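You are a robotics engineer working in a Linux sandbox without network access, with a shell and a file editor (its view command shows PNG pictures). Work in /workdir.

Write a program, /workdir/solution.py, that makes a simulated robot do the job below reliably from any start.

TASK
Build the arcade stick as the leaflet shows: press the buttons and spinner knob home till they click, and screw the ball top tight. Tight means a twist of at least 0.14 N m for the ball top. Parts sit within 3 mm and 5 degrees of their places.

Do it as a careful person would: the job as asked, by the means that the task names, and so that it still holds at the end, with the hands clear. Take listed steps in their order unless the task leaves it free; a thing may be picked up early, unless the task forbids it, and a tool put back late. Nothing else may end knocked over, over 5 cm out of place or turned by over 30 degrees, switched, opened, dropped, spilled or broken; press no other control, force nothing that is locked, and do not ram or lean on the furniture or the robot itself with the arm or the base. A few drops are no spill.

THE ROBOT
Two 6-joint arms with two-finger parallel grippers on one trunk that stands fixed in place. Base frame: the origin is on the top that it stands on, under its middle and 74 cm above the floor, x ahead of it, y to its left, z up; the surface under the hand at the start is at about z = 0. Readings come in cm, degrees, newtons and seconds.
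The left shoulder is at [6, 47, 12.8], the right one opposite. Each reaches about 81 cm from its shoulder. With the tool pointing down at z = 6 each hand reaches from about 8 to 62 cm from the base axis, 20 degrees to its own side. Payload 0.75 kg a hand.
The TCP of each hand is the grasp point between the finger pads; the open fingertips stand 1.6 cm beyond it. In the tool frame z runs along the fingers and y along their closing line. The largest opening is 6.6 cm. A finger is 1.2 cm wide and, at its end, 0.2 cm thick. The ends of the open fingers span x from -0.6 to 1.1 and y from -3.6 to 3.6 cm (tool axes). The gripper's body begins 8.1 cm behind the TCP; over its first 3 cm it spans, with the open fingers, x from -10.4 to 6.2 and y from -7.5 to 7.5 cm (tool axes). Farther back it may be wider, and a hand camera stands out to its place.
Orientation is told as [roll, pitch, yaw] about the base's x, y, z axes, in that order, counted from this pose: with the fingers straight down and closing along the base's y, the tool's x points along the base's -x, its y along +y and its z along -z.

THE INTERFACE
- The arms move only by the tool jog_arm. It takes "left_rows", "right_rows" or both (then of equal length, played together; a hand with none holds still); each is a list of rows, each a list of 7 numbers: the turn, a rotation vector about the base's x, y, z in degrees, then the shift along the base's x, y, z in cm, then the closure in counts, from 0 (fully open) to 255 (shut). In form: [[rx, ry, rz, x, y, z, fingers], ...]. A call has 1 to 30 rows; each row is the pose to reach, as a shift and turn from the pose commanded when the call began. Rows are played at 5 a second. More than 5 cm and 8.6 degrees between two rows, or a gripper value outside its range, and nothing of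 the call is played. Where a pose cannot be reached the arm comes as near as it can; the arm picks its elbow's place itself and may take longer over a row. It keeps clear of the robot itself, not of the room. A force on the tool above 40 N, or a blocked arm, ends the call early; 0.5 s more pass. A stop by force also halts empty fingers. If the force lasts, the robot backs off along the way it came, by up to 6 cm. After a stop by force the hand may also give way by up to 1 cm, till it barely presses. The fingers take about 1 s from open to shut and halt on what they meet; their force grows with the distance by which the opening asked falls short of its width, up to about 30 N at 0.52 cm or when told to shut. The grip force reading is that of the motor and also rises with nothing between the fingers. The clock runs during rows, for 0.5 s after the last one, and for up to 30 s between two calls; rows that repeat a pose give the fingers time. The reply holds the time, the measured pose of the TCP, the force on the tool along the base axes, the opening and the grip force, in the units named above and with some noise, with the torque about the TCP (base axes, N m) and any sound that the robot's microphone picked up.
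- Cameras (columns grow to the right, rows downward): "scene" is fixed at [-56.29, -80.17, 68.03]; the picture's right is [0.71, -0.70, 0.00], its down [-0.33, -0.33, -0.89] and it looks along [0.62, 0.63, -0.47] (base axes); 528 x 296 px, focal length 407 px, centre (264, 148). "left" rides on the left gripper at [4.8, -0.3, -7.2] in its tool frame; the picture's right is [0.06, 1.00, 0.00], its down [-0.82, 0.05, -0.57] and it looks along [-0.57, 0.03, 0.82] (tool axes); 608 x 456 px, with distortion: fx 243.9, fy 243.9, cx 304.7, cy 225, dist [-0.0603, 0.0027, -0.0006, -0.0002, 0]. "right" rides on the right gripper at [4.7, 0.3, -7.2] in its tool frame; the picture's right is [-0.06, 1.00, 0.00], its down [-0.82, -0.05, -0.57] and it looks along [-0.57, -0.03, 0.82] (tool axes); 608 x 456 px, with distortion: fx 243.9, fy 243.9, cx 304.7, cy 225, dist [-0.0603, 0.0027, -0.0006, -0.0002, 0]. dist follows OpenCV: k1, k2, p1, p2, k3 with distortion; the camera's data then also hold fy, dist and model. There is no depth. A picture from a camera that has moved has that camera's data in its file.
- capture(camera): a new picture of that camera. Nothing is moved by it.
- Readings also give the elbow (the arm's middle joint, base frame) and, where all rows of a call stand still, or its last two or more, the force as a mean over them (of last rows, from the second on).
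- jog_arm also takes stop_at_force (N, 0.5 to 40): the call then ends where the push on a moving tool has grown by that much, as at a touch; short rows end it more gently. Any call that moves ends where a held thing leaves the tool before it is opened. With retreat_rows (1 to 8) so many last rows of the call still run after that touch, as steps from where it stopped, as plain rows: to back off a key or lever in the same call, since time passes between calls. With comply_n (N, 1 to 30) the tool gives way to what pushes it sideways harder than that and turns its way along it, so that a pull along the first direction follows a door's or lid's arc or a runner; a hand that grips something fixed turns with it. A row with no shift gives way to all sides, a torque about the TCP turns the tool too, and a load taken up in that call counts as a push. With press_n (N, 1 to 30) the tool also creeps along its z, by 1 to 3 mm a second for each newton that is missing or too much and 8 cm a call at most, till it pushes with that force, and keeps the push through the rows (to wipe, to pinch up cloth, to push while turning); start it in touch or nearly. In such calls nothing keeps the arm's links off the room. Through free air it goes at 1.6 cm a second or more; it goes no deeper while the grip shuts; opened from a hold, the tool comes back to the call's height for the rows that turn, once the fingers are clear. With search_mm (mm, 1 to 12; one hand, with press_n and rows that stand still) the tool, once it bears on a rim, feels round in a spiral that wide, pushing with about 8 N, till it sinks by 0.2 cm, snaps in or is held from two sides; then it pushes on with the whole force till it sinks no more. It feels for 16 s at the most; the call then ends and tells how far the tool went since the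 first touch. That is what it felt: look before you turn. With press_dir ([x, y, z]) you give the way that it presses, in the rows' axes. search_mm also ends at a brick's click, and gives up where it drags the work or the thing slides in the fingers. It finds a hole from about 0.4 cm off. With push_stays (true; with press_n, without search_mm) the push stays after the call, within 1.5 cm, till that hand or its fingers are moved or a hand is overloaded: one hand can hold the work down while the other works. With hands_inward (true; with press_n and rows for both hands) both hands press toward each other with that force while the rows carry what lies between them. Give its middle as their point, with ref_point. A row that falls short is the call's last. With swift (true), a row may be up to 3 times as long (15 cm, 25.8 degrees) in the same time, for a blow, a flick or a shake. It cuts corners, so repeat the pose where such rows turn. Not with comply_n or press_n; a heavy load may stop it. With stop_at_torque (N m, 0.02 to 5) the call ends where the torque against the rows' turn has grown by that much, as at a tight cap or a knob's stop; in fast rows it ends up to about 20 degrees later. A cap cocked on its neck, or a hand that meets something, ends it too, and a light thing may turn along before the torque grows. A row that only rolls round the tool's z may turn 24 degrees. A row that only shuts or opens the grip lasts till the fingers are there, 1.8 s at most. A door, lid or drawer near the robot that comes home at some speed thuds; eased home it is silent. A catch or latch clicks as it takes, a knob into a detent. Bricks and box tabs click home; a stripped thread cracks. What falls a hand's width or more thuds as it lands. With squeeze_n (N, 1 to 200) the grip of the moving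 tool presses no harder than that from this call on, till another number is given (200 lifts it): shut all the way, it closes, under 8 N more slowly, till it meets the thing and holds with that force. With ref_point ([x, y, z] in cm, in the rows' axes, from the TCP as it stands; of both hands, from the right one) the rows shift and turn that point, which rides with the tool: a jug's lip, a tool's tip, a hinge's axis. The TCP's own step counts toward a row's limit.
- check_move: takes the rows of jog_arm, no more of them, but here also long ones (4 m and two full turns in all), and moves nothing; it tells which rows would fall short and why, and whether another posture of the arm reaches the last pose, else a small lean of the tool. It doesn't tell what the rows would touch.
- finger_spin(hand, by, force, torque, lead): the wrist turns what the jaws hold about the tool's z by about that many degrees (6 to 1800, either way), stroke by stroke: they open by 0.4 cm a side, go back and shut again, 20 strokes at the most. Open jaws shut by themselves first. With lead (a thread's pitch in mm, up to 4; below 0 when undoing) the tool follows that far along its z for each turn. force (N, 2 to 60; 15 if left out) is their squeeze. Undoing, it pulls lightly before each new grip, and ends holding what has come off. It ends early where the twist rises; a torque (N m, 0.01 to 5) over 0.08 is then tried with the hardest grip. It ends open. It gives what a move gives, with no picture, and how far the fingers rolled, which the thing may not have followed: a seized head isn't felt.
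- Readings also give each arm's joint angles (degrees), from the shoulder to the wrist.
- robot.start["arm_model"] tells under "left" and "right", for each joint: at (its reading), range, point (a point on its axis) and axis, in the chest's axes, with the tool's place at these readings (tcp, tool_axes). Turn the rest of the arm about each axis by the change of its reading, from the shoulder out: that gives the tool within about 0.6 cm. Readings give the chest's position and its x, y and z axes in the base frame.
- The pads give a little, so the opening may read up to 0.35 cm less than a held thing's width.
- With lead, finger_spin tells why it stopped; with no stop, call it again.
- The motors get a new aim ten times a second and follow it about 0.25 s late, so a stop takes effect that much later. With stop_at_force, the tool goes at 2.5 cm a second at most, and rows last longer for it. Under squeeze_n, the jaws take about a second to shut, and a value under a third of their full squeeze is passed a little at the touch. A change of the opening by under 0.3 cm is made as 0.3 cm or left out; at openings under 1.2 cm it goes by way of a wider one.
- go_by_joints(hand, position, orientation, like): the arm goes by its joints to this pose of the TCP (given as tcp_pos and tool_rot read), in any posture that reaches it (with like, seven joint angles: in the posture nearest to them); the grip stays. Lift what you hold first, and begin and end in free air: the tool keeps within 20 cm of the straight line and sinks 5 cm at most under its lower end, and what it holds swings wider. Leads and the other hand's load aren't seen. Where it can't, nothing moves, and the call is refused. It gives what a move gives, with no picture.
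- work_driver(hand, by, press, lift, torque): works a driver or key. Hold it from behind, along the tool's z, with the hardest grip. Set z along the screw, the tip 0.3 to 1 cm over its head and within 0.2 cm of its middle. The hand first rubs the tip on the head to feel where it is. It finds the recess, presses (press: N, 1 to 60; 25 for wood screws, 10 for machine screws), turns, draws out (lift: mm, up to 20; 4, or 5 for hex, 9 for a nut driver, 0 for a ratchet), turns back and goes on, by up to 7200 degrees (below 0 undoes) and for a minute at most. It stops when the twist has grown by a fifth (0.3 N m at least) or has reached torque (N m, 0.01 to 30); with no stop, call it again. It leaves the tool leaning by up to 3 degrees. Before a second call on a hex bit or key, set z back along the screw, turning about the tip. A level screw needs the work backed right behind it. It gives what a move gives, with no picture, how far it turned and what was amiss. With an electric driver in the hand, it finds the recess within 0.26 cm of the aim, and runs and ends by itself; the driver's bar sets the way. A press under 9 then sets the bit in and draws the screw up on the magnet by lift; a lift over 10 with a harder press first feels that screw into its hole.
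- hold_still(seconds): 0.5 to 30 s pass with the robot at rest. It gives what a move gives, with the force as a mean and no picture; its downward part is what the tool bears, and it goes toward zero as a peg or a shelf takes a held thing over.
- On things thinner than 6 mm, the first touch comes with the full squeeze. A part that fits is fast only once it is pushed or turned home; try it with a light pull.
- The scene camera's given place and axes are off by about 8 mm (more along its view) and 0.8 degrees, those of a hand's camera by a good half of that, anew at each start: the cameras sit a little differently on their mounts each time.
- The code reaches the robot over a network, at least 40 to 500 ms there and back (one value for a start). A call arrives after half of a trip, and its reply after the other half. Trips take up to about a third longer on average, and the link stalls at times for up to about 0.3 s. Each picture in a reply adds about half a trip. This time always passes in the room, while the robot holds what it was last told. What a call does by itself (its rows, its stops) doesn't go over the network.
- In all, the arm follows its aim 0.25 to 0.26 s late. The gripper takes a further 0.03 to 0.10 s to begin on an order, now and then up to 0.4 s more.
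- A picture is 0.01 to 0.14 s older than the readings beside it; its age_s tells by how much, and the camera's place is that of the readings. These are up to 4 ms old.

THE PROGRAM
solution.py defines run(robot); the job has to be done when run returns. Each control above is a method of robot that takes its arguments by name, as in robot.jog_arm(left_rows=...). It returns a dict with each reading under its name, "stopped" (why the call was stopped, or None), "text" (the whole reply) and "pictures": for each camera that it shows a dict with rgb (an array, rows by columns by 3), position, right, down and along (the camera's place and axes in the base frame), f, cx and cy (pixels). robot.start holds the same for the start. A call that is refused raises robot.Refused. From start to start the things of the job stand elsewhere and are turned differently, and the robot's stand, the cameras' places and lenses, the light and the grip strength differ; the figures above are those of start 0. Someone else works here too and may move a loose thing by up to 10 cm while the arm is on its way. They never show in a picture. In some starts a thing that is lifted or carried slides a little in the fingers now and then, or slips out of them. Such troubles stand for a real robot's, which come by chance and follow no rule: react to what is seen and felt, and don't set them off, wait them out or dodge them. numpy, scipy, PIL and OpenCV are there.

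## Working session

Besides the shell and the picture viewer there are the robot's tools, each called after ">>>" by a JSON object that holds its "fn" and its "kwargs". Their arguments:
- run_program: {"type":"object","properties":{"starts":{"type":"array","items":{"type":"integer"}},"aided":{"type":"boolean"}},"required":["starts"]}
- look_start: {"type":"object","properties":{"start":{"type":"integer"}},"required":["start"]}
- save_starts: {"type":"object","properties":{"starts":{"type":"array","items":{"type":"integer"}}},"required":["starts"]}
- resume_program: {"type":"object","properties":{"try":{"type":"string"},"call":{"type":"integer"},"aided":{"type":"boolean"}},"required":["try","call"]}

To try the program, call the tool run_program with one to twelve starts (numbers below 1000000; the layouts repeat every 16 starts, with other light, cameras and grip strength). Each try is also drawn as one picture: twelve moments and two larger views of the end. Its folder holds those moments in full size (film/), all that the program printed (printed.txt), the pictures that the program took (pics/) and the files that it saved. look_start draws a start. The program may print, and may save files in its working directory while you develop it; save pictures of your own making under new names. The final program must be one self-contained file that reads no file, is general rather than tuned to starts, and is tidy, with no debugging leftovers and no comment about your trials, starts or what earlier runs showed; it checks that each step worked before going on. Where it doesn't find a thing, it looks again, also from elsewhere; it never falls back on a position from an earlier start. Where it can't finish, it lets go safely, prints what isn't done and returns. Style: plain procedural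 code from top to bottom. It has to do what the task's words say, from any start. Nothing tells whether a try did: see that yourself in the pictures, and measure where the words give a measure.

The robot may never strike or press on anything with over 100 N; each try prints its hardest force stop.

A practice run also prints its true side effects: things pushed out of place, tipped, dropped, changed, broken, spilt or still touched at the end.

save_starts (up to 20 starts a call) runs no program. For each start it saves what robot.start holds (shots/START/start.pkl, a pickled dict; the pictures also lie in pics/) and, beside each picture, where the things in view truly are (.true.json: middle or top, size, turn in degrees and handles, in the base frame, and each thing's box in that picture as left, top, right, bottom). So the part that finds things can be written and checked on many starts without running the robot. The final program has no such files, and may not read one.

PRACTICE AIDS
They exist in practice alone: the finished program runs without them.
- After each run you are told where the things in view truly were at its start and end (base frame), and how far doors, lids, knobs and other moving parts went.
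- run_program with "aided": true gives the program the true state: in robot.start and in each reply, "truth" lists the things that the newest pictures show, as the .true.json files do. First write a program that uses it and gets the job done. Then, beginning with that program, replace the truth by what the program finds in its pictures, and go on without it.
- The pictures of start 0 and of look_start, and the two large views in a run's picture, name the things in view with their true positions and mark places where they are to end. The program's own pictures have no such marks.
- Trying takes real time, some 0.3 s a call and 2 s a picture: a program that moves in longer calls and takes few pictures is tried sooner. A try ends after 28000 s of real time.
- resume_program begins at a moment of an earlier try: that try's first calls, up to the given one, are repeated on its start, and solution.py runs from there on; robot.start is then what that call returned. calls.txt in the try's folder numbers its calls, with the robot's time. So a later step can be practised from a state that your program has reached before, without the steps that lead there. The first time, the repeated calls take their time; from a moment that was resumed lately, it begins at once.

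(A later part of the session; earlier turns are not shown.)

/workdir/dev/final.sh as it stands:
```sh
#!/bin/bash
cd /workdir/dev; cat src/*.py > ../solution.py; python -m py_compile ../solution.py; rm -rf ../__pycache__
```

View /workdir/runs/036_start140/film.png

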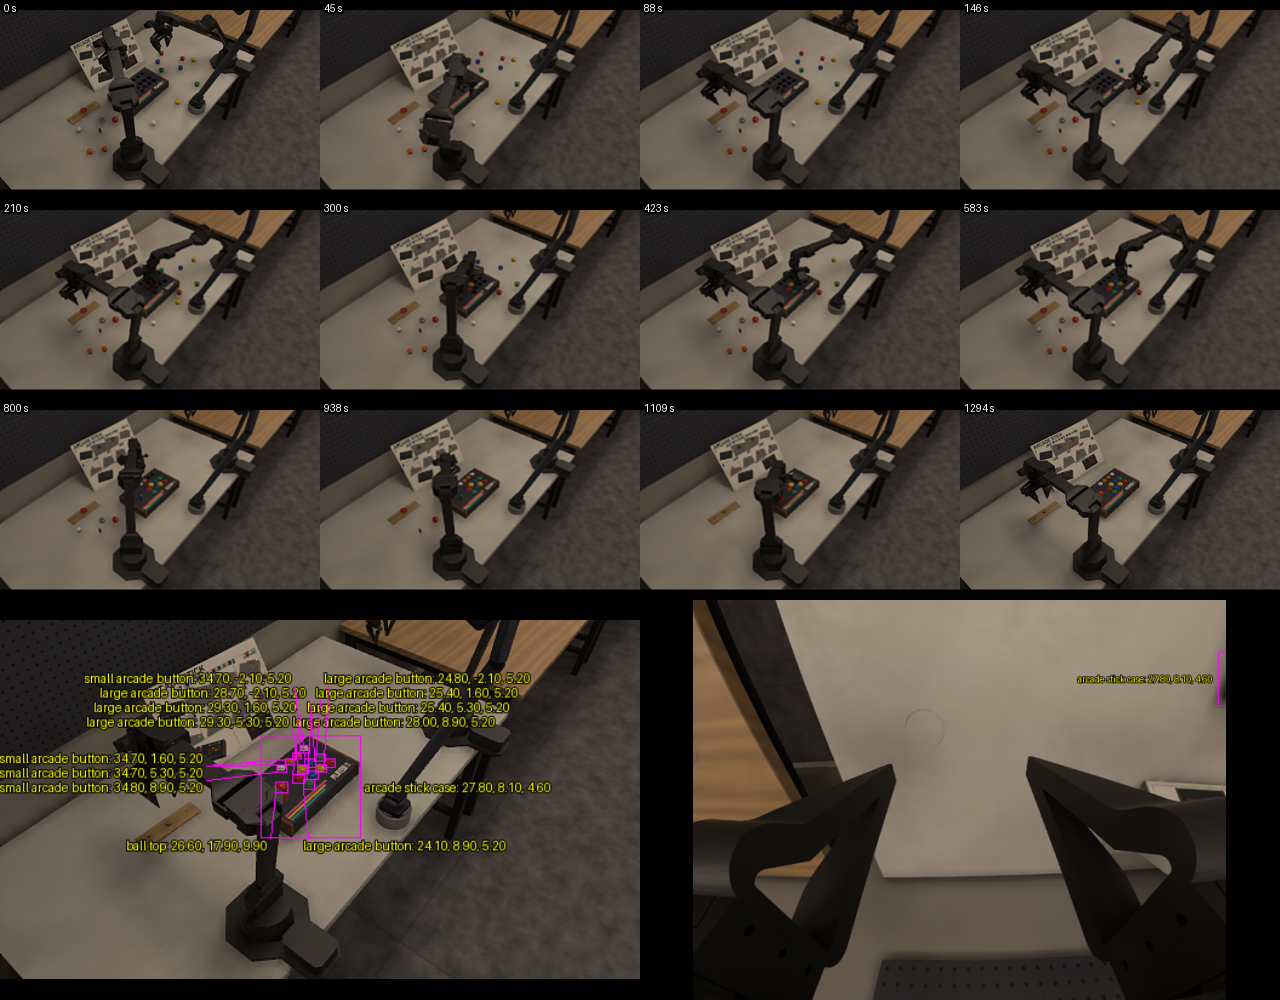

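```bash
cd /workdir/runs/036_start140; sed -n '46,125p' calls.txt | tr '\n' ';' | sed 's/ s / /g; s/jog_arm/j/g; s/capture/C/g'; python - <<'E'
import cv2,numpy as np
ims=[]
for n in ('059_right','071_right','084_left','097_left','101_right','111_right','114_right','126_right','129_right'):
    im=cv2.imread(f'pics/{n}.png'); im=(255*(im/255)**.7).astype(np.uint8); cv2.putText(im,n,(5,20),0,.7,(0,255,255),2); ims.append(cv2.resize(im,None,fx=.7,fy=.7,interpolation=cv2.INTER_AREA))
cv2.imwrite('/workdir/pics/a.png',np.vstack([np.hstack(ims[i:i+3]) for i in (0,3,6)]))
E
```

```text
46 121.0 C;47 123.4 j;48 124.8 j;49 125.8 j;50 126.6 j;51 127.4 j;52 129.4 j;53 131.2 j;54 132.4 j;55 138.8 j;56 138.9 C;57 141.0 j;58 141.9 j;59 142.9 j;60 143.7 j;61 144.5 j;62 146.5 j;63 148.7 j;64 149.9 j;65 156.0 j;66 162.5 j;67 162.6 C;68 164.5 j;69 165.9 j;70 167.1 j;71 168.3 j;72 169.8 j;73 171.6 j;74 173.8 j;75 175.0 j;76 178.2 j;77 182.6 j;78 182.7 C;79 187.6 j;80 191.0 j;81 191.1 C;82 192.9 j;83 194.1 j;84 195.1 j;85 195.9 j;86 196.7 j;87 198.9 j;88 200.6 j;89 206.5 j;90 206.6 C;91 208.0 j;92 209.0 j;93 209.1 C;94 210.1 j;95 210.9 j;96 211.7 j;97 212.5 j;98 213.2 j;99 214.0 j;100 215.0 j;101 218.0 j;102 225.0 j;103 225.0 C;104 227.3 j;105 229.3 j;106 229.4 C;107 231.9 j;108 233.1 j;109 233.9 j;110 234.7 j;111 235.5 j;112 237.5 j;113 239.4 j;114 241.4 j;115 243.3 j;116 245.1 j;117 246.3 j;118 248.7 j;119 254.9 j;120 261.7 j;121 262.4 j;122 262.5 C;123 264.3 j;124 265.5 j;125 266.7 j;
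```

View /workdir/pics/a.png

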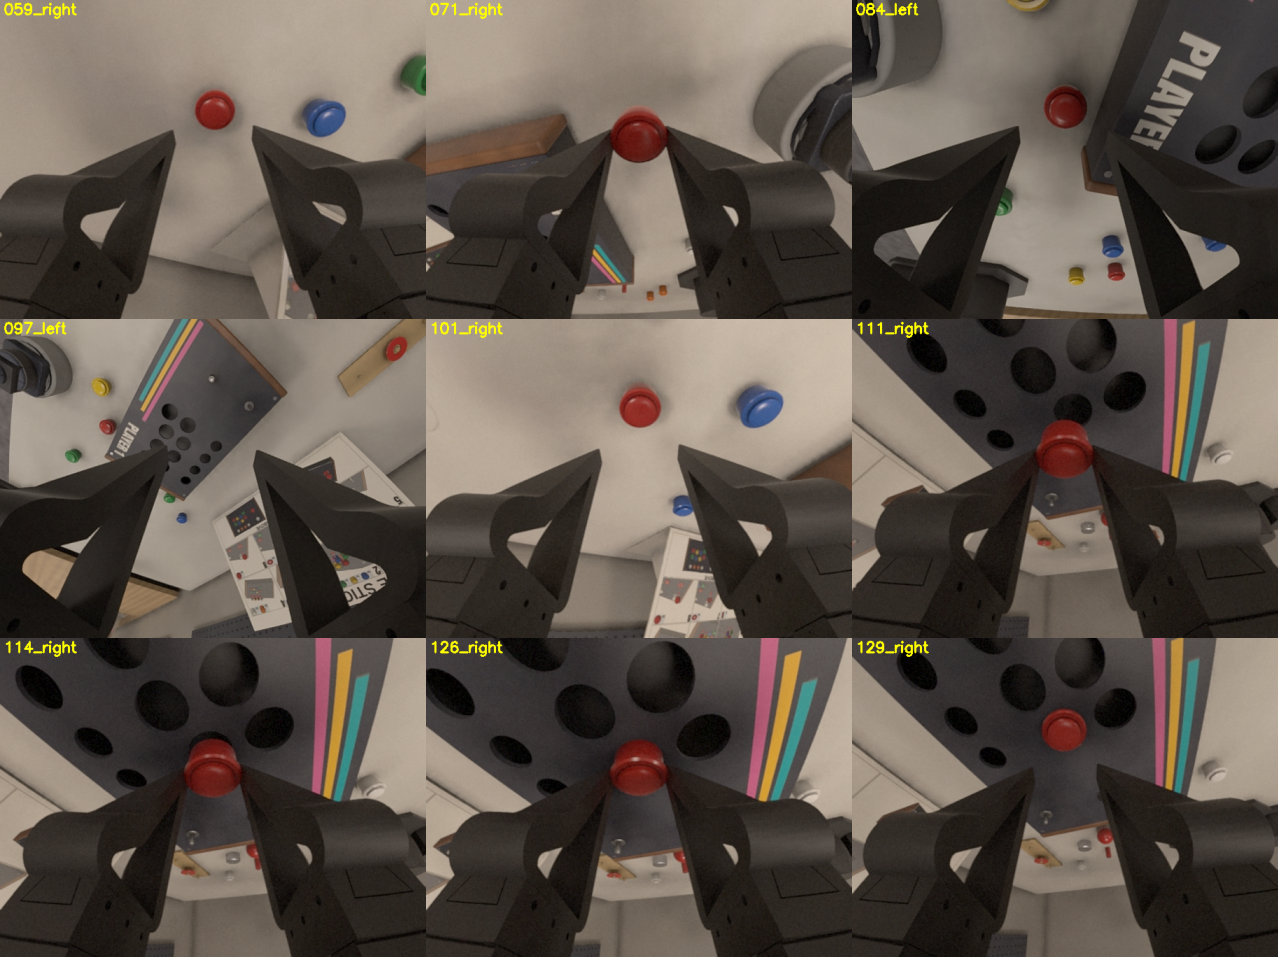

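```bash
cd /workdir/dev; ./final.sh; awk 'length>120' ../solution.py | wc -l; grep -n -i -E 'truth|debug|pickle|open\(|say\(' ../solution.py; rm -rf src_042; cp -r src src_042
```

```text
0
```

>>> {"fn": "run_program", "kwargs": {"starts": [150,151,152,155,156,157,158,159,160,165,169,170]}}

```text
start 150: the program ran to its end; ended at 1699 s after 710 calls; force stops 0; side effects: none; picture: runs/042_start150/film.png
truly, at the start (base frame, cm): arcade stick case middle [27.6, -4.0, 4.6], turned -88.0 degrees; shaft sleeve middle [25.7, 15.5, 1.3], turned -120.0 degrees; dust washer middle [36.9, 30.8, 2.1], turned -100.0 degrees; large arcade button middle [28.4, -37.7, 1.2], turned -125.0 degrees; large arcade button middle [38.8, -24.2, 1.2], turned 7.0 degrees; large arcade button middle [4.6, -27.6, 1.2], turned -72.0 degrees; large arcade button middle [28.9, -44.3, 1.2], turned -28.0 degrees; large arcade button middle [11.2, -23.5, 1.2], turned 30.0 degrees; large arcade button middle [31.4, -27.5, 1.2], turned 89.0 degrees; large arcade button middle [19.6, -25.7, 1.2], turned 58.0 degrees; large arcade button middle [14.4, -34.3, 1.2], turned 67.0 degrees; small arcade button middle [20.3, 45.0, 1.2], turned -1.0 degrees; small arcade button middle [1.3, 32.1, 1.2], turned 61.0 degrees; small arcade button middle [29.4, 21.9, 1.2], turned 3.0 degrees; small arcade button middle [28.1, 30.4, 1.2], turned 136.0 degrees; spinner knob middle [10.5, 23.7, 0.9], turned -109.0 degrees
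truly, at the end (base frame, cm): arcade stick case middle [27.6, -4.0, 4.6], turned -88.0 degrees; dust washer middle [26.0, 5.7, 5.7], turned -100.0 degrees; large arcade button middle [25.2, -14.3, 5.2], turned -106.0 degrees; large arcade button middle [29.1, -14.1, 5.2], turned -21.0 degrees; large arcade button middle [25.6, -10.6, 5.2], turned -118.0 degrees; large arcade button middle [29.5, -10.4, 5.2], turned 40.0 degrees; large arcade button middle [25.4, -6.9, 5.2], turned 100.0 degrees; large arcade button middle [29.3, -6.7, 5.2], turned 141.0 degrees; large arcade button middle [23.9, -3.3, 5.2], turned 159.0 degrees; large arcade button middle [27.8, -3.2, 5.2], turned 141.0 degrees; small arcade button middle [35.1, -13.9, 5.2], turned 71.0 degrees; small arcade button middle [34.9, -10.2, 5.2], turned -121.0 degrees; small arcade button middle [34.7, -6.5, 5.2], turned -30.0 degrees; small arcade button middle [34.6, -2.9, 5.2], turned 115.0 degrees; spinner knob middle [33.8, 6.7, 6.8], turned -39.0 degrees; ball top middle [26.0, 5.8, 9.9], turned -139.0 degrees

start 151: the program ran to its end; ended at 1409 s after 713 calls; force stops 0; side effects: none; picture: runs/042_start151/film.png
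truly, at the start (base frame, cm): arcade stick case middle [27.5, 9.7, 4.6], turned -90.0 degrees; shaft sleeve middle [34.3, 51.0, 1.3], turned 131.0 degrees; dust washer middle [40.4, 38.7, 2.1], turned -114.0 degrees; large arcade button middle [9.9, 13.5, 1.2], turned 107.0 degrees; large arcade button middle [12.4, -25.9, 1.2], turned -170.0 degrees; large arcade button middle [13.7, -15.5, 1.2], turned 101.0 degrees; large arcade button middle [33.3, -17.3, 1.2], turned -38.0 degrees; large arcade button middle [42.8, 22.8, 1.2], turned 73.0 degrees; large arcade button middle [19.0, -22.7, 1.2], turned 20.0 degrees; large arcade button middle [34.1, -27.8, 1.2], turned -130.0 degrees; large arcade button middle [16.4, -33.0, 1.2], turned 54.0 degrees; small arcade button middle [23.8, 43.2, 1.2], turned -71.0 degrees; small arcade button middle [27.5, 36.4, 1.2], turned 128.0 degrees; small arcade button middle [30.4, 47.5, 1.2], turned 178.0 degrees; small arcade button middle [43.4, 13.0, 1.2], turned 7.0 degrees; spinner knob middle [19.6, 30.1, 0.9], turned -128.0 degrees
truly, at the end (base frame, cm): arcade stick case middle [27.5, 9.8, 4.6], turned -90.0 degrees; shaft sleeve middle [26.3, 19.6, 6.9], turned 88.0 degrees; dust washer middle [26.3, 19.5, 5.7], turned -132.0 degrees; large arcade button middle [27.7, 10.6, 5.2], turned 129.0 degrees; large arcade button middle [28.4, -0.4, 5.2], turned 174.0 degrees; large arcade button middle [29.1, 7.0, 5.2], turned 101.0 degrees; large arcade button middle [29.0, 3.3, 5.2], turned -10.0 degrees; large arcade button middle [25.2, 7.0, 5.2], turned 53.0 degrees; large arcade button middle [25.1, 3.3, 5.2], turned 12.0 degrees; large arcade button middle [23.8, 10.6, 5.2], turned 51.0 degrees; large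 arcade button middle [24.5, -0.4, 5.2], turned 46.0 degrees; small arcade button middle [34.4, -0.5, 5.2], turned -128.0 degrees; small arcade button middle [34.5, 6.9, 5.2], turned 88.0 degrees; small arcade button middle [34.4, 3.2, 5.2], turned 105.0 degrees; small arcade button middle [34.5, 10.5, 5.2], turned -5.0 degrees; spinner knob middle [34.1, 20.1, 6.8], turned -52.0 degrees

start 152: the program ran to its end; ended at 1425 s after 720 calls; force stops 0; side effects: none; picture: runs/042_start152/film.png
truly, at the start (base frame, cm): arcade stick case middle [39.0, 8.7, 4.6], turned -90.0 degrees; shaft sleeve middle [20.6, 41.5, 1.3], turned 58.0 degrees; dust washer middle [42.8, 37.0, 2.1], turned -90.0 degrees; large arcade button middle [38.1, -17.8, 1.2], turned 143.0 degrees; large arcade button middle [49.3, -39.8, 1.2], turned 112.0 degrees; large arcade button middle [17.0, -10.2, 1.2], turned 77.0 degrees; large arcade button middle [21.7, -25.8, 1.2], turned 36.0 degrees; large arcade button middle [11.3, 8.1, 1.2], turned -117.0 degrees; large arcade button middle [25.1, -17.2, 1.2], turned -147.0 degrees; large arcade button middle [39.7, -30.5, 1.2], turned 103.0 degrees; large arcade button middle [51.4, -22.9, 1.2], turned -70.0 degrees; small arcade button middle [32.5, 41.0, 1.2], turned -144.0 degrees; small arcade button middle [22.6, 15.7, 1.2], turned 4.0 degrees; small arcade button middle [24.2, 26.4, 1.2], turned -79.0 degrees; small arcade button middle [45.6, 52.2, 1.2], turned 141.0 degrees; spinner knob middle [35.8, 31.5, 0.9], turned -169.0 degrees
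truly, at the end (base frame, cm): arcade stick case middle [39.0, 8.7, 4.6], turned -90.0 degrees; dust washer middle [37.7, 18.4, 5.7], turned -106.0 degrees; large arcade button middle [39.2, 9.5, 5.2], turned -155.0 degrees; large arcade button middle [40.0, -1.5, 5.2], turned 151.0 degrees; large arcade button middle [36.7, 2.2, 5.2], turned 106.0 degrees; large arcade button middle [40.6, 2.2, 5.2], turned 78.0 degrees; large arcade button middle [36.7, 5.9, 5.2], turned -76.0 degrees; large arcade button middle [40.6, 5.9, 5.2], turned -99.0 degrees; large arcade button middle [35.3, 9.5, 5.2], turned -155.0 degrees; large arcade button middle [36.1, -1.5, 5.2], turned -61.0 degrees; small arcade button middle [46.0, 9.5, 5.2], turned -166.0 degrees; small arcade button middle [46.0, 5.9, 5.2], turned -12.0 degrees; small arcade button middle [46.0, 2.2, 5.2], turned -92.0 degrees; small arcade button middle [46.0, -1.5, 5.2], turned 72.0 degrees; spinner knob middle [45.6, 19.1, 6.8], turned -172.0 degrees; ball top middle [37.8, 18.5, 9.9], turned 5.0 degrees

start 155: the program ran to its end; ended at 1478 s after 897 calls; force stops 0; side effects: none; picture: runs/042_start155/film.png
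truly, at the start (base frame, cm): arcade stick case middle [29.8, -3.0, 4.6], turned -90.0 degrees; shaft sleeve middle [11.4, 17.1, 1.3], turned 79.0 degrees; dust washer middle [31.5, 28.7, 2.1], turned -85.0 degrees; large arcade button middle [46.7, -35.0, 1.2], turned 144.0 degrees; large arcade button middle [33.5, -51.3, 1.2], turned -82.0 degrees; large arcade button middle [25.4, -46.6, 1.2], turned -168.0 degrees; large arcade button middle [19.8, -37.5, 1.2], turned -101.0 degrees; large arcade button middle [28.5, -27.6, 1.2], turned -47.0 degrees; large arcade button middle [10.0, -32.5, 1.2], turned 107.0 degrees; large arcade button middle [38.2, -28.4, 1.2], turned -9.0 degrees; large arcade button middle [11.6, -15.0, 1.2], turned 151.0 degrees; small arcade button middle [17.6, 30.8, 1.2], turned 138.0 degrees; small arcade button middle [13.6, 5.6, 1.2], turned 108.0 degrees; small arcade button middle [14.5, 12.9, 1.2], turned -10.0 degrees; small arcade button middle [7.1, 11.8, 1.2], turned 166.0 degrees; spinner knob middle [38.2, 42.2, 0.9], turned -57.0 degrees
truly, at the end (base frame, cm): arcade stick case middle [29.8, -3.0, 4.6], turned -90.0 degrees; shaft sleeve middle [28.6, 6.8, 6.9], turned 132.0 degrees; dust washer middle [28.6, 6.8, 5.7], turned -72.0 degrees; large arcade button middle [26.9, -13.2, 5.2], turned 165.0 degrees; large arcade button middle [30.8, -13.2, 5.2], turned -23.0 degrees; large arcade button middle [31.4, -5.8, 5.2], turned -88.0 degrees; large arcade button middle [31.4, -9.5, 5.2], turned -75.0 degrees; large arcade button middle [27.5, -5.8, 5.2], turned 62.0 degrees; large arcade button middle [27.5, -9.5, 5.2], turned -22.0 degrees; large arcade button middle [26.1, -2.2, 5.2], turned 112.0 degrees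; large arcade button middle [30.0, -2.2, 5.2], turned 131.0 degrees; small arcade button middle [36.8, -13.2, 5.2], turned 73.0 degrees; small arcade button middle [36.8, -5.8, 5.2], turned 73.0 degrees; small arcade button middle [36.8, -9.5, 5.2], turned -59.0 degrees; spinner knob middle [36.4, 7.4, 6.8], turned -58.0 degrees; ball top middle [3.7, 34.0, 1.7], turned -93.0 degrees
Not done: red ball at ball

start 156: the program ran to its end; ended at 1445 s after 748 calls; force stops 0; side effects: none; picture: runs/042_start156/film.png
truly, at the start (base frame, cm): arcade stick case middle [33.6, 11.7, 4.6], turned -92.0 degrees; shaft sleeve middle [31.3, 45.8, 1.3], turned -123.0 degrees; large arcade button middle [31.8, -31.8, 1.2], turned -87.0 degrees; large arcade button middle [35.8, -13.0, 1.2], turned -100.0 degrees; large arcade button middle [10.9, 3.5, 1.2], turned -25.0 degrees; large arcade button middle [27.2, -22.9, 1.2], turned 19.0 degrees; large arcade button middle [43.2, -18.4, 1.2], turned -109.0 degrees; large arcade button middle [25.0, -35.5, 1.2], turned -44.0 degrees; large arcade button middle [10.0, -16.4, 1.2], turned 64.0 degrees; large arcade button middle [47.0, -27.3, 1.2], turned -108.0 degrees; small arcade button middle [40.6, 52.3, 1.2], turned 117.0 degrees; small arcade button middle [21.2, 52.1, 1.2], turned -159.0 degrees; small arcade button middle [26.1, 57.5, 1.2], turned 161.0 degrees; small arcade button middle [12.2, 24.4, 1.2], turned -89.0 degrees; spinner knob middle [35.8, 40.3, 0.9], turned 152.0 degrees; ball top middle [29.9, 35.7, 1.6], turned 167.0 degrees
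truly, at the end (base frame, cm): arcade stick case middle [33.5, 11.8, 4.6], turned -92.0 degrees; shaft sleeve middle [32.6, 21.6, 6.9], turned -148.0 degrees; dust washer middle [32.6, 21.5, 5.7], turned -113.0 degrees; large arcade button middle [30.3, 1.7, 5.2], turned -79.0 degrees; large arcade button middle [29.9, 12.7, 5.2], turned -18.0 degrees; large arcade button middle [35.1, 8.9, 5.2], turned 46.0 degrees; large arcade button middle [34.9, 5.2, 5.2], turned 56.0 degrees; large arcade button middle [31.2, 9.0, 5.2], turned -28.0 degrees; large arcade button middle [31.0, 5.3, 5.2], turned -38.0 degrees; large arcade button middle [34.2, 1.5, 5.2], turned 36.0 degrees; large arcade button middle [33.8, 12.6, 5.2], turned -31.0 degrees; small arcade button middle [40.2, 1.3, 5.2], turned 33.0 degrees; small arcade button middle [40.3, 5.0, 5.2], turned -106.0 degrees; small arcade button middle [40.5, 8.7, 5.2], turned 54.0 degrees; small arcade button middle [40.6, 12.3, 5.2], turned -60.0 degrees; spinner knob middle [40.5, 21.9, 6.8], turned 155.0 degrees

start 157: the program ran to its end; ended at 1453 s after 678 calls; force stops 0; side effects: none; picture: runs/042_start157/film.png
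truly, at the start (base frame, cm): arcade stick case middle [26.1, -6.0, 4.6], turned -4.0 degrees; shaft sleeve middle [21.9, 26.0, 1.3], turned -50.0 degrees; dust washer middle [41.9, 32.1, 2.1], turned -106.0 degrees; large arcade button middle [41.4, -46.8, 1.2], turned 9.0 degrees; large arcade button middle [23.1, -31.7, 1.2], turned -156.0 degrees; large arcade button middle [50.7, -39.3, 1.2], turned -156.0 degrees; large arcade button middle [28.7, -21.8, 1.2], turned 94.0 degrees; large arcade button middle [39.9, -22.6, 1.2], turned 90.0 degrees; large arcade button middle [32.0, -46.6, 1.2], turned 91.0 degrees; large arcade button middle [49.9, -20.8, 1.2], turned 129.0 degrees; large arcade button middle [30.3, -28.9, 1.2], turned -52.0 degrees; small arcade button middle [23.4, 38.7, 1.2], turned -88.0 degrees; small arcade button middle [34.8, 13.0, 1.2], turned 176.0 degrees; small arcade button middle [41.7, 17.2, 1.2], turned -56.0 degrees; small arcade button middle [48.3, 5.2, 1.2], turned 168.0 degrees; spinner knob middle [37.1, 46.0, 0.9], turned -101.0 degrees
truly, at the end (base frame, cm): arcade stick case middle [26.0, -6.0, 4.6], turned -4.0 degrees; shaft sleeve middle [16.2, -6.6, 6.9], turned -72.0 degrees; dust washer middle [16.2, -6.6, 5.7], turned -165.0 degrees; large arcade button middle [25.3, -5.8, 5.2], turned 60.0 degrees; large arcade button middle [25.0, -9.6, 5.2], turned -85.0 degrees; large arcade button middle [28.9, -4.6, 5.2], turned -128.0 degrees; large arcade button middle [28.7, -8.5, 5.2], turned 71.0 degrees; large arcade button middle [32.6, -4.8, 5.2], turned 40.0 degrees; large arcade button middle [32.4, -8.7, 5.2], turned -139.0 degrees; large arcade button middle [36.3, -5.7, 5.2], turned 78.0 degrees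; large arcade button middle [36.0, -9.6, 5.2], turned -39.0 degrees; small arcade button middle [36.7, 0.3, 5.2], turned -88.0 degrees; small arcade button middle [29.3, 0.8, 5.2], turned -133.0 degrees; small arcade button middle [33.0, 0.5, 5.2], turned -20.0 degrees; small arcade button middle [25.7, 1.0, 5.2], turned -149.0 degrees; spinner knob middle [16.1, 1.3, 6.8], turned 75.0 degrees

start 158: the program ran to its end; ended at 1539 s after 767 calls; force stops 0; side effects: none; picture: runs/042_start158/film.png
truly, at the start (base frame, cm): arcade stick case middle [34.5, 17.2, 4.6], turned -89.0 degrees; shaft sleeve middle [37.8, 59.9, 1.3], turned 151.0 degrees; dust washer middle [37.2, 46.0, 2.1], turned -91.0 degrees; large arcade button middle [38.5, -6.9, 1.2], turned -84.0 degrees; large arcade button middle [41.9, -14.1, 1.2], turned -176.0 degrees; large arcade button middle [12.4, 12.0, 1.2], turned 150.0 degrees; large arcade button middle [33.0, -14.6, 1.2], turned 78.0 degrees; large arcade button middle [16.6, -24.8, 1.2], turned -124.0 degrees; large arcade button middle [47.9, -3.1, 1.2], turned -117.0 degrees; large arcade button middle [14.4, -6.5, 1.2], turned 111.0 degrees; large arcade button middle [8.4, 6.3, 1.2], turned 3.0 degrees; small arcade button middle [17.8, 55.0, 1.2], turned 127.0 degrees; small arcade button middle [44.6, 58.2, 1.2], turned 164.0 degrees; small arcade button middle [46.4, 40.0, 1.2], turned -175.0 degrees; small arcade button middle [53.0, 47.9, 1.2], turned 108.0 degrees; spinner knob middle [19.5, 42.9, 0.9], turned -12.0 degrees
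truly, at the end (base frame, cm): arcade stick case middle [34.5, 17.2, 4.6], turned -89.0 degrees; dust washer middle [33.1, 27.0, 5.7], turned -122.0 degrees; large arcade button middle [34.7, 18.0, 5.2], turned -25.0 degrees; large arcade button middle [35.6, 7.0, 5.2], turned -135.0 degrees; large arcade button middle [36.1, 14.5, 5.2], turned -178.0 degrees; large arcade button middle [32.2, 14.4, 5.2], turned 151.0 degrees; large arcade button middle [36.2, 10.8, 5.2], turned -96.0 degrees; large arcade button middle [32.3, 10.7, 5.2], turned -142.0 degrees; large arcade button middle [30.8, 18.0, 5.2], turned 162.0 degrees; large arcade button middle [31.7, 7.0, 5.2], turned 141.0 degrees; small arcade button middle [41.6, 7.1, 5.2], turned 42.0 degrees; small arcade button middle [41.6, 10.8, 5.2], turned 79.0 degrees; small arcade button middle [41.5, 14.5, 5.2], turned 153.0 degrees; small arcade button middle [41.5, 18.1, 5.2], turned 65.0 degrees; spinner knob middle [40.9, 27.7, 6.8], turned 0.0 degrees; ball top middle [33.1, 27.0, 9.9], turned -23.0 degrees

start 159: the program ran to its end; ended at 2476 s after 999 calls; force stops 0; side effects: none; picture: runs/042_start159/film.png
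truly, at the start (base frame, cm): arcade stick case middle [34.8, 7.0, 4.6], turned -90.0 degrees; shaft sleeve middle [27.5, 38.9, 1.3], turned 119.0 degrees; dust washer middle [41.6, 38.9, 2.1], turned -92.0 degrees; large arcade button middle [60.6, -22.5, 1.2], turned 42.0 degrees; large arcade button middle [29.8, -17.9, 1.2], turned 72.0 degrees; large arcade button middle [41.1, -39.1, 1.2], turned 102.0 degrees; large arcade button middle [48.1, -6.7, 1.2], turned 179.0 degrees; large arcade button middle [16.7, 12.8, 1.2], turned 178.0 degrees; large arcade button middle [22.9, -25.1, 1.2], turned -68.0 degrees; large arcade button middle [36.7, -20.3, 1.2], turned -39.0 degrees; small arcade button middle [25.7, 33.9, 1.2], turned 84.0 degrees; small arcade button middle [57.2, 36.9, 1.2], turned -41.0 degrees; small arcade button middle [26.8, 28.7, 1.2], turned -120.0 degrees; small arcade button middle [20.2, 27.0, 1.2], turned 147.0 degrees; spinner knob middle [12.5, 27.0, 0.9], turned 110.0 degrees; ball top middle [30.2, 29.9, 1.7], turned 134.0 degrees
truly, at the end (base frame, cm): arcade stick case middle [34.8, 7.0, 4.6], turned -90.0 degrees; shaft sleeve middle [33.6, 16.8, 6.9], turned 118.0 degrees; dust washer middle [33.6, 16.8, 5.7], turned -111.0 degrees; large arcade button middle [31.9, -3.2, 5.2], turned 54.0 degrees; large arcade button middle [31.1, 7.8, 5.2], turned 154.0 degrees; large arcade button middle [32.5, 0.5, 5.2], turned 145.0 degrees; large arcade button middle [36.4, 0.5, 5.2], turned -147.0 degrees; large arcade button middle [32.5, 4.2, 5.2], turned -52.0 degrees; large arcade button middle [36.4, 4.2, 5.2], turned -164.0 degrees; large arcade button middle [35.8, -3.2, 5.2], turned -66.0 degrees; large arcade button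 middle [35.0, 7.8, 5.2], turned 30.0 degrees; small arcade button middle [41.8, -3.2, 5.2], turned 5.0 degrees; small arcade button middle [41.8, 0.5, 5.2], turned -72.0 degrees; small arcade button middle [41.8, 4.2, 5.2], turned -180.0 degrees; small arcade button middle [41.8, 7.8, 5.2], turned 141.0 degrees; spinner knob middle [41.4, 17.4, 6.8], turned 170.0 degrees

start 160: the program ran to its end; ended at 1533 s after 681 calls; force stops 0; side effects: none; picture: runs/042_start160/film.png
truly, at the start (base frame, cm): arcade stick case middle [29.8, 2.0, 4.6], turned -90.0 degrees; shaft sleeve middle [27.0, 23.0, 1.3], turned 143.0 degrees; dust washer middle [36.9, 33.2, 2.1], turned -113.0 degrees; large arcade button middle [35.9, -19.2, 1.2], turned -164.0 degrees; large arcade button middle [12.8, -3.4, 1.2], turned 25.0 degrees; large arcade button middle [52.4, -26.3, 1.2], turned 15.0 degrees; large arcade button middle [25.9, -18.9, 1.2], turned 171.0 degrees; large arcade button middle [4.1, -30.6, 1.2], turned -28.0 degrees; large arcade button middle [43.6, 7.7, 1.2], turned 101.0 degrees; large arcade button middle [23.1, -32.0, 1.2], turned 27.0 degrees; large arcade button middle [38.1, -33.2, 1.2], turned 86.0 degrees; small arcade button middle [10.9, 29.5, 1.2], turned -159.0 degrees; small arcade button middle [26.7, 35.3, 1.2], turned -54.0 degrees; small arcade button middle [47.1, 31.3, 1.2], turned -7.0 degrees; small arcade button middle [12.0, 11.3, 1.2], turned -17.0 degrees; spinner knob middle [51.2, 43.3, 0.9], turned 29.0 degrees
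truly, at the end (base frame, cm): arcade stick case middle [29.8, 2.0, 4.6], turned -90.0 degrees; dust washer middle [28.6, 11.8, 5.7], turned -123.0 degrees; large arcade button middle [30.0, 2.8, 5.2], turned -165.0 degrees; large arcade button middle [26.1, 2.8, 5.2], turned -46.0 degrees; large arcade button middle [27.5, -4.5, 5.2], turned -103.0 degrees; large arcade button middle [27.5, -0.8, 5.2], turned -121.0 degrees; large arcade button middle [31.4, -4.5, 5.2], turned -46.0 degrees; large arcade button middle [31.4, -0.8, 5.2], turned 41.0 degrees; large arcade button middle [30.8, -8.2, 5.2], turned 39.0 degrees; large arcade button middle [26.9, -8.2, 5.2], turned 100.0 degrees; small arcade button middle [36.8, -8.2, 5.2], turned -178.0 degrees; small arcade button middle [36.8, -4.5, 5.2], turned -153.0 degrees; small arcade button middle [36.8, -0.8, 5.2], turned -59.0 degrees; small arcade button middle [36.8, 2.8, 5.2], turned 12.0 degrees; spinner knob middle [36.4, 12.4, 6.8], turned 19.0 degrees; ball top middle [28.6, 11.8, 9.9], turned 99.0 degrees

start 165: the program ran to its end; ended at 1789 s after 820 calls; force stops 0; side effects: none; picture: runs/042_start165/film.png
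truly, at the start (base frame, cm): arcade stick case middle [34.8, 2.0, 4.6], turned -90.0 degrees; shaft sleeve middle [34.9, 30.8, 1.3], turned 157.0 degrees; dust washer middle [42.8, 32.0, 2.1], turned -90.0 degrees; large arcade button middle [34.4, -23.1, 1.2], turned 123.0 degrees; large arcade button middle [43.8, -43.7, 1.2], turned 21.0 degrees; large arcade button middle [51.0, -26.0, 1.2], turned 134.0 degrees; large arcade button middle [34.2, -32.6, 1.2], turned 160.0 degrees; large arcade button middle [19.5, -15.0, 1.2], turned -71.0 degrees; large arcade button middle [14.7, -32.2, 1.2], turned 129.0 degrees; large arcade button middle [23.8, -33.5, 1.2], turned -139.0 degrees; large arcade button middle [53.2, -17.7, 1.2], turned 89.0 degrees; small arcade button middle [20.7, 26.8, 1.2], turned 172.0 degrees; small arcade button middle [16.5, 2.1, 1.2], turned -172.0 degrees; small arcade button middle [35.9, 24.1, 1.2], turned 16.0 degrees; spinner knob middle [28.6, 38.4, 0.9], turned -61.0 degrees; ball top middle [41.0, 41.0, 2.4], turned 63.0 degrees
truly, at the end (base frame, cm): arcade stick case middle [34.7, 2.1, 4.6], turned -90.0 degrees; shaft sleeve middle [33.5, 11.9, 6.9], turned 165.0 degrees; dust washer middle [33.5, 11.9, 5.7], turned -68.0 degrees; large arcade button middle [34.9, 2.9, 5.2], turned 143.0 degrees; large arcade button middle [31.0, 2.9, 5.2], turned -37.0 degrees; large arcade button middle [36.3, -0.7, 5.2], turned -166.0 degrees; large arcade button middle [32.4, -0.7, 5.2], turned 89.0 degrees; large arcade button middle [36.3, -4.4, 5.2], turned -65.0 degrees; large arcade button middle [32.4, -4.4, 5.2], turned 119.0 degrees; large arcade button middle [35.7, -8.1, 5.2], turned -128.0 degrees; large arcade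 button middle [31.8, -8.1, 5.2], turned 98.0 degrees; small arcade button middle [41.7, -8.1, 5.2], turned -13.0 degrees; small arcade button middle [41.7, -4.4, 5.2], turned 120.0 degrees; small arcade button middle [41.7, -0.7, 5.2], turned 167.0 degrees; small arcade button middle [41.7, 2.9, 5.2], turned 7.0 degrees; spinner knob middle [41.2, 12.5, 6.8], turned -51.0 degrees

start 169: the program ran to its end; ended at 1571 s after 732 calls; force stops 0; side effects: none; picture: runs/042_start169/film.png
truly, at the start (base frame, cm): arcade stick case middle [28.1, 3.1, 4.6], turned -165.0 degrees; shaft sleeve middle [35.7, 44.7, 1.3], turned -100.0 degrees; dust washer middle [43.1, 30.3, 2.1], turned -107.0 degrees; large arcade button middle [52.2, -37.7, 1.2], turned 106.0 degrees; large arcade button middle [25.9, -15.0, 1.2], turned 53.0 degrees; large arcade button middle [13.0, -26.2, 1.2], turned -33.0 degrees; large arcade button middle [33.0, -23.1, 1.2], turned -11.0 degrees; large arcade button middle [51.6, -19.5, 1.2], turned 100.0 degrees; large arcade button middle [47.7, -26.6, 1.2], turned -8.0 degrees; large arcade button middle [17.0, -36.9, 1.2], turned 58.0 degrees; large arcade button middle [27.3, -27.8, 1.2], turned -61.0 degrees; small arcade button middle [24.2, 36.6, 1.2], turned 132.0 degrees; small arcade button middle [21.1, 20.5, 1.2], turned 20.0 degrees; small arcade button middle [21.7, 28.8, 1.2], turned 149.0 degrees; small arcade button middle [33.6, 20.5, 1.2], turned -81.0 degrees; ball top middle [37.2, 49.8, 1.6], turned 174.0 degrees
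truly, at the end (base frame, cm): arcade stick case middle [28.1, 3.3, 4.6], turned -165.0 degrees; dust washer middle [37.2, 7.0, 5.7], turned -108.0 degrees; large arcade button middle [17.5, 3.4, 5.2], turned 70.0 degrees; large arcade button middle [27.9, 7.0, 5.2], turned 72.0 degrees; large arcade button middle [25.8, 1.0, 5.2], turned -51.0 degrees; large arcade button middle [24.8, 4.7, 5.2], turned 18.0 degrees; large arcade button middle [22.2, 0.0, 5.2], turned 119.0 degrees; large arcade button middle [21.2, 3.8, 5.2], turned 26.0 degrees; large arcade button middle [18.5, -0.4, 5.2], turned 174.0 degrees; large arcade button middle [28.9, 3.3, 5.2], turned -42.0 degrees; small arcade button middle [20.1, -6.2, 5.2], turned 27.0 degrees; small arcade button middle [27.2, -4.2, 5.2], turned 49.0 degrees; small arcade button middle [23.6, -5.2, 5.2], turned 169.0 degrees; small arcade button middle [30.7, -3.3, 5.2], turned -98.0 degrees; spinner knob middle [39.9, -0.4, 6.8], turned 63.0 degrees; ball top middle [37.2, 7.0, 9.9], turned 121.0 degrees

start 170: the program ran to its end; ended at 1739 s after 880 calls; force stops 0; side effects: none; picture: runs/042_start170/film.png
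truly, at the start (base frame, cm): arcade stick case middle [23.7, 1.2, 4.6], turned 108.0 degrees; shaft sleeve middle [43.2, 25.9, 1.3], turned -133.0 degrees; dust washer middle [42.6, 41.6, 2.1], turned -97.0 degrees; large arcade button middle [21.8, -38.7, 1.2], turned -68.0 degrees; large arcade button middle [27.9, -24.2, 1.2], turned 1.0 degrees; large arcade button middle [54.7, -31.0, 1.2], turned 38.0 degrees; large arcade button middle [46.2, -20.8, 1.2], turned 68.0 degrees; large arcade button middle [45.0, 11.3, 1.2], turned 168.0 degrees; large arcade button middle [43.3, -5.8, 1.2], turned 159.0 degrees; large arcade button middle [35.6, -23.9, 1.2], turned -158.0 degrees; small arcade button middle [31.8, 28.9, 1.2], turned 70.0 degrees; small arcade button middle [18.0, 30.1, 1.2], turned 69.0 degrees; small arcade button middle [57.9, 33.3, 1.2], turned -3.0 degrees; small arcade button middle [46.0, 21.1, 1.2], turned 156.0 degrees; spinner knob middle [26.7, 51.0, 0.9], turned 131.0 degrees; ball top middle [32.5, 33.1, 1.7], turned -23.0 degrees
truly, at the end (base frame, cm): arcade stick case middle [23.6, 1.1, 4.6], turned 107.0 degrees; shaft sleeve middle [27.7, -7.9, 6.9], turned 176.0 degrees; dust washer middle [27.7, -7.9, 5.7], turned -156.0 degrees; large arcade button middle [23.4, 11.7, 5.2], turned -39.0 degrees; large arcade button middle [27.4, 1.5, 5.2], turned -11.0 degrees; large arcade button middle [20.2, 6.9, 5.2], turned 136.0 degrees; large arcade button middle [21.3, 3.3, 5.2], turned -146.0 degrees; large arcade button middle [19.6, 10.6, 5.2], turned -115.0 degrees; large arcade button middle [23.7, 0.3, 5.2], turned -74.0 degrees; small arcade button middle [17.2, -1.7, 5.2], turned 57.0 degrees; small arcade button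 middle [16.1, 1.7, 5.2], turned 37.0 degrees; spinner knob middle [20.4, -10.8, 6.8], turned 42.0 degrees; ball top middle [27.7, -7.9, 9.9], turned 21.0 degrees; peg board middle [42.3, 41.7, 1.2], turned -97.0 degrees
```

```bash
cd /workdir/runs/042_start155; for d in ../042_*; do echo -n "$(basename $d):$(grep -c finger_spin $d/calls.txt) "; done; echo; sed -n '585,900p' calls.txt | awk '{c=($4=="capture")?"C":($4=="jog_arm")?"":"S"; if(c!="") printf "%s%s ",$1,c}'; echo; ls pics | grep png | tail -125 | sed 's/.png//; s/_left/L/; s/_right/R/' | tr '\n' ' '
```

```text
042_start150:13 042_start151:13 042_start152:13 042_start155:0 042_start156:13 042_start157:13 042_start158:13 042_start159:13 042_start160:13 042_start165:13 042_start169:25 042_start170:13 
588C 592C 594C 603C 606C 611C 615C 617C 619C 621C 633C 810C 821C 870C 879C 
000L 000R 000_scene 007L 009L 012L 015L 017L 020L 023L 026L 028L 031L 035R 037R 040R 043R 045R 048R 051R 054R 056R 059R 062R 072R 076R 081R 086R 103R 113R 117R 123R 128R 144R 155R 158R 167R 171R 188R 198R 201R 207R 211R 226R 235R 239R 246R 250R 265R 275R 278R 284R 288R 303R 314R 317R 323R 327R 342R 353R 356R 362R 365R 381L 391L 394L 401L 405L 421R 432R 435R 441R 445R 461L 471L 483R 493R 496R 504R 508R 524L 533L 545R 555R 558R 566R 570R 585L 595L 598L 605L 609L 623L 633L 636L 641L 645L 647L 656L 659L 665L 669L 671L 673L 675L 687L 868L 879L 929L 938L 
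```

```bash
cd /workdir/runs/042_start155; sed -n '615,660p;800,900p' calls.txt | awk '{c=($4=="capture")?"C":""; printf "%s%s:%d ",$1,c,$2}'; python - <<'E'
import cv2,numpy as np
ims=[]
for n in ('669_left','671_left','673_left','675_left','687_left','868_left','879_left','929_left','938_left'):
    im=cv2.imread(f'pics/{n}.png'); im=(255*(im/255)**.7).astype(np.uint8); cv2.putText(im,n,(5,20),0,.7,(0,255,255),2); ims.append(cv2.resize(im,None,fx=.7,fy=.7,interpolation=cv2.INTER_AREA))
cv2.imwrite('/workdir/pics/a.png',np.vstack([np.hstack(ims[i:i+3]) for i in (0,3,6)]))
E
```

```text
615C:1076 616:1080 617C:1080 618:1084 619C:1084 620:1088 621C:1089 622:1090 623:1091 624:1091 625:1092 626:1094 627:1095 628:1096 629:1097 630:1098 631:1102 632:1107 633C:1107 634:1113 635:1113 636:1116 637:1117 638:1117 639:1118 640:1119 641:1120 642:1121 643:1122 644:1123 645:1123 646:1124 647:1127 648:1127 649:1128 650:1129 651:1130 652:1131 653:1132 654:1133 655:1133 656:1134 657:1135 658:1138 659:1138 660:1139 800:1329 801:1330 802:1331 803:1332 804:1333 805:1334 806:1339 807:1340 808:1341 809:1346 810C:1346 811:1347 812:1348 813:1349 814:1351 815:1352 816:1353 817:1354 818:1355 819:1359 820:1364 821C:1364 822:1369 823:1369 824:1370 825:1371 826:1372 827:1373 828:1375 829:1376 830:1377 831:1378 832:1378 833:1379 834:1380 835:1382 836:1383 837:1384 838:1385 839:1390 840:1391 841:1392 842:1397 843:1398 844:1401 845:1402 846:1402 847:1403 848:1404 849:1405 850:1406 851:1407 852:1408 853:1408 854:1409 855:1412 856:1413 857:1414 858:1414 859:1415 860:1416 861:1417 862:1418 863:1419 864:1420 865:1420 866:1426 867:1427 868:1427 869:1433 870C:1433 871:1435 872:1435 873:1436 874:1438 875:1439 876:1441 877:1444 878:1449 879C:1450 880:1454 881:1455 882:1456 883:1457 884:1458 885:1459 886:1461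 887:1462 888:1463 889:1463 890:1466 891:1466 892:1467 893:1468 894:1469 895:1470 896:1471 897:1477 
```

View /workdir/pics/a.png

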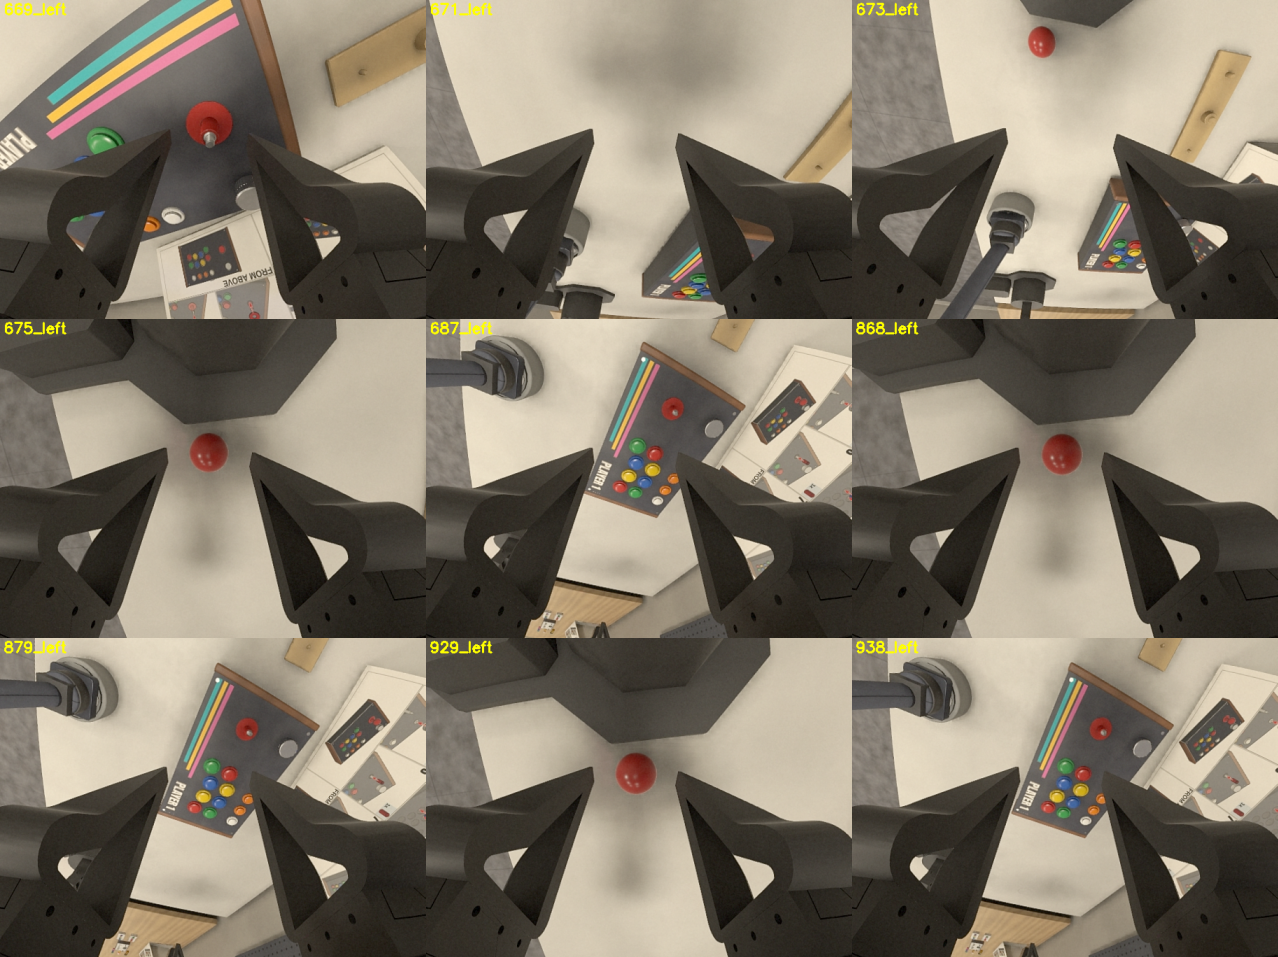

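```bash
cd /workdir; python - <<'E'
import json,glob
seen=set()
for f in sorted(glob.glob('shots/11/pics/*.true.json')+glob.glob('shots/27/pics/*.true.json')):
    d=json.load(open(f)); d=d if isinstance(d,list) else d.get('things',d)
    for t in d:
        if 'ball' in t['name']: print(f,t['centre'],t.get('tilt'))
E
grep -h "choose (ball" runs/0*_start{11,43,91,27,59,75,107}/say.txt 2>/dev/null | head -3; grep -h "'ball'" runs/029_start91/say.txt | head -2 | cut -c1-160; cd runs/042_start155; ls film; python - <<'E'
import cv2,numpy as np
ims=[]
for n in ('023_left','026_left','381_left','461_left','524_left','585_left','623_left','647_left','671_left'):
    im=cv2.imread(f'pics/{n}.png'); im=(255*(im/255)**.7).astype(np.uint8); cv2.putText(im,n,(5,20),0,.7,(0,255,255),2); ims.append(cv2.resize(im,None,fx=.6,fy=.6,interpolation=cv2.INTER_AREA))
A=np.vstack([np.hstack(ims[i:i+3]) for i in (0,3,6)])
F=cv2.imread('film.png')[:600]; F=cv2.resize(F,(A.shape[1],int(600*A.shape[1]/F.shape[1])))
cv2.imwrite('/workdir/pics/a.png',np.vstack([A,F]))
E
```

```text
shots/11/pics/000_left.true.json [7.6, 24.3, 1.6] 0
shots/11/pics/000_right.true.json [7.6, 24.3, 1.6] 0
shots/11/pics/000_scene.true.json [7.6, 24.3, 1.6] 0
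599 1251s choose ('ball', 'red', 'ball') red ball [ 8.1 24.5  1.6] L0 up1.00 m0.84 s13 v1.0
663 1560s do_step ===== OK ('ball', 'red', 'ball')
00_0s.png
01_38s.png
02_90s.png
03_160s.png
04_227s.png
05_370s.png
06_507s.png
07_784s.png
08_915s.png
09_1070s.png
10_1321s.png
11_1478s.png
```

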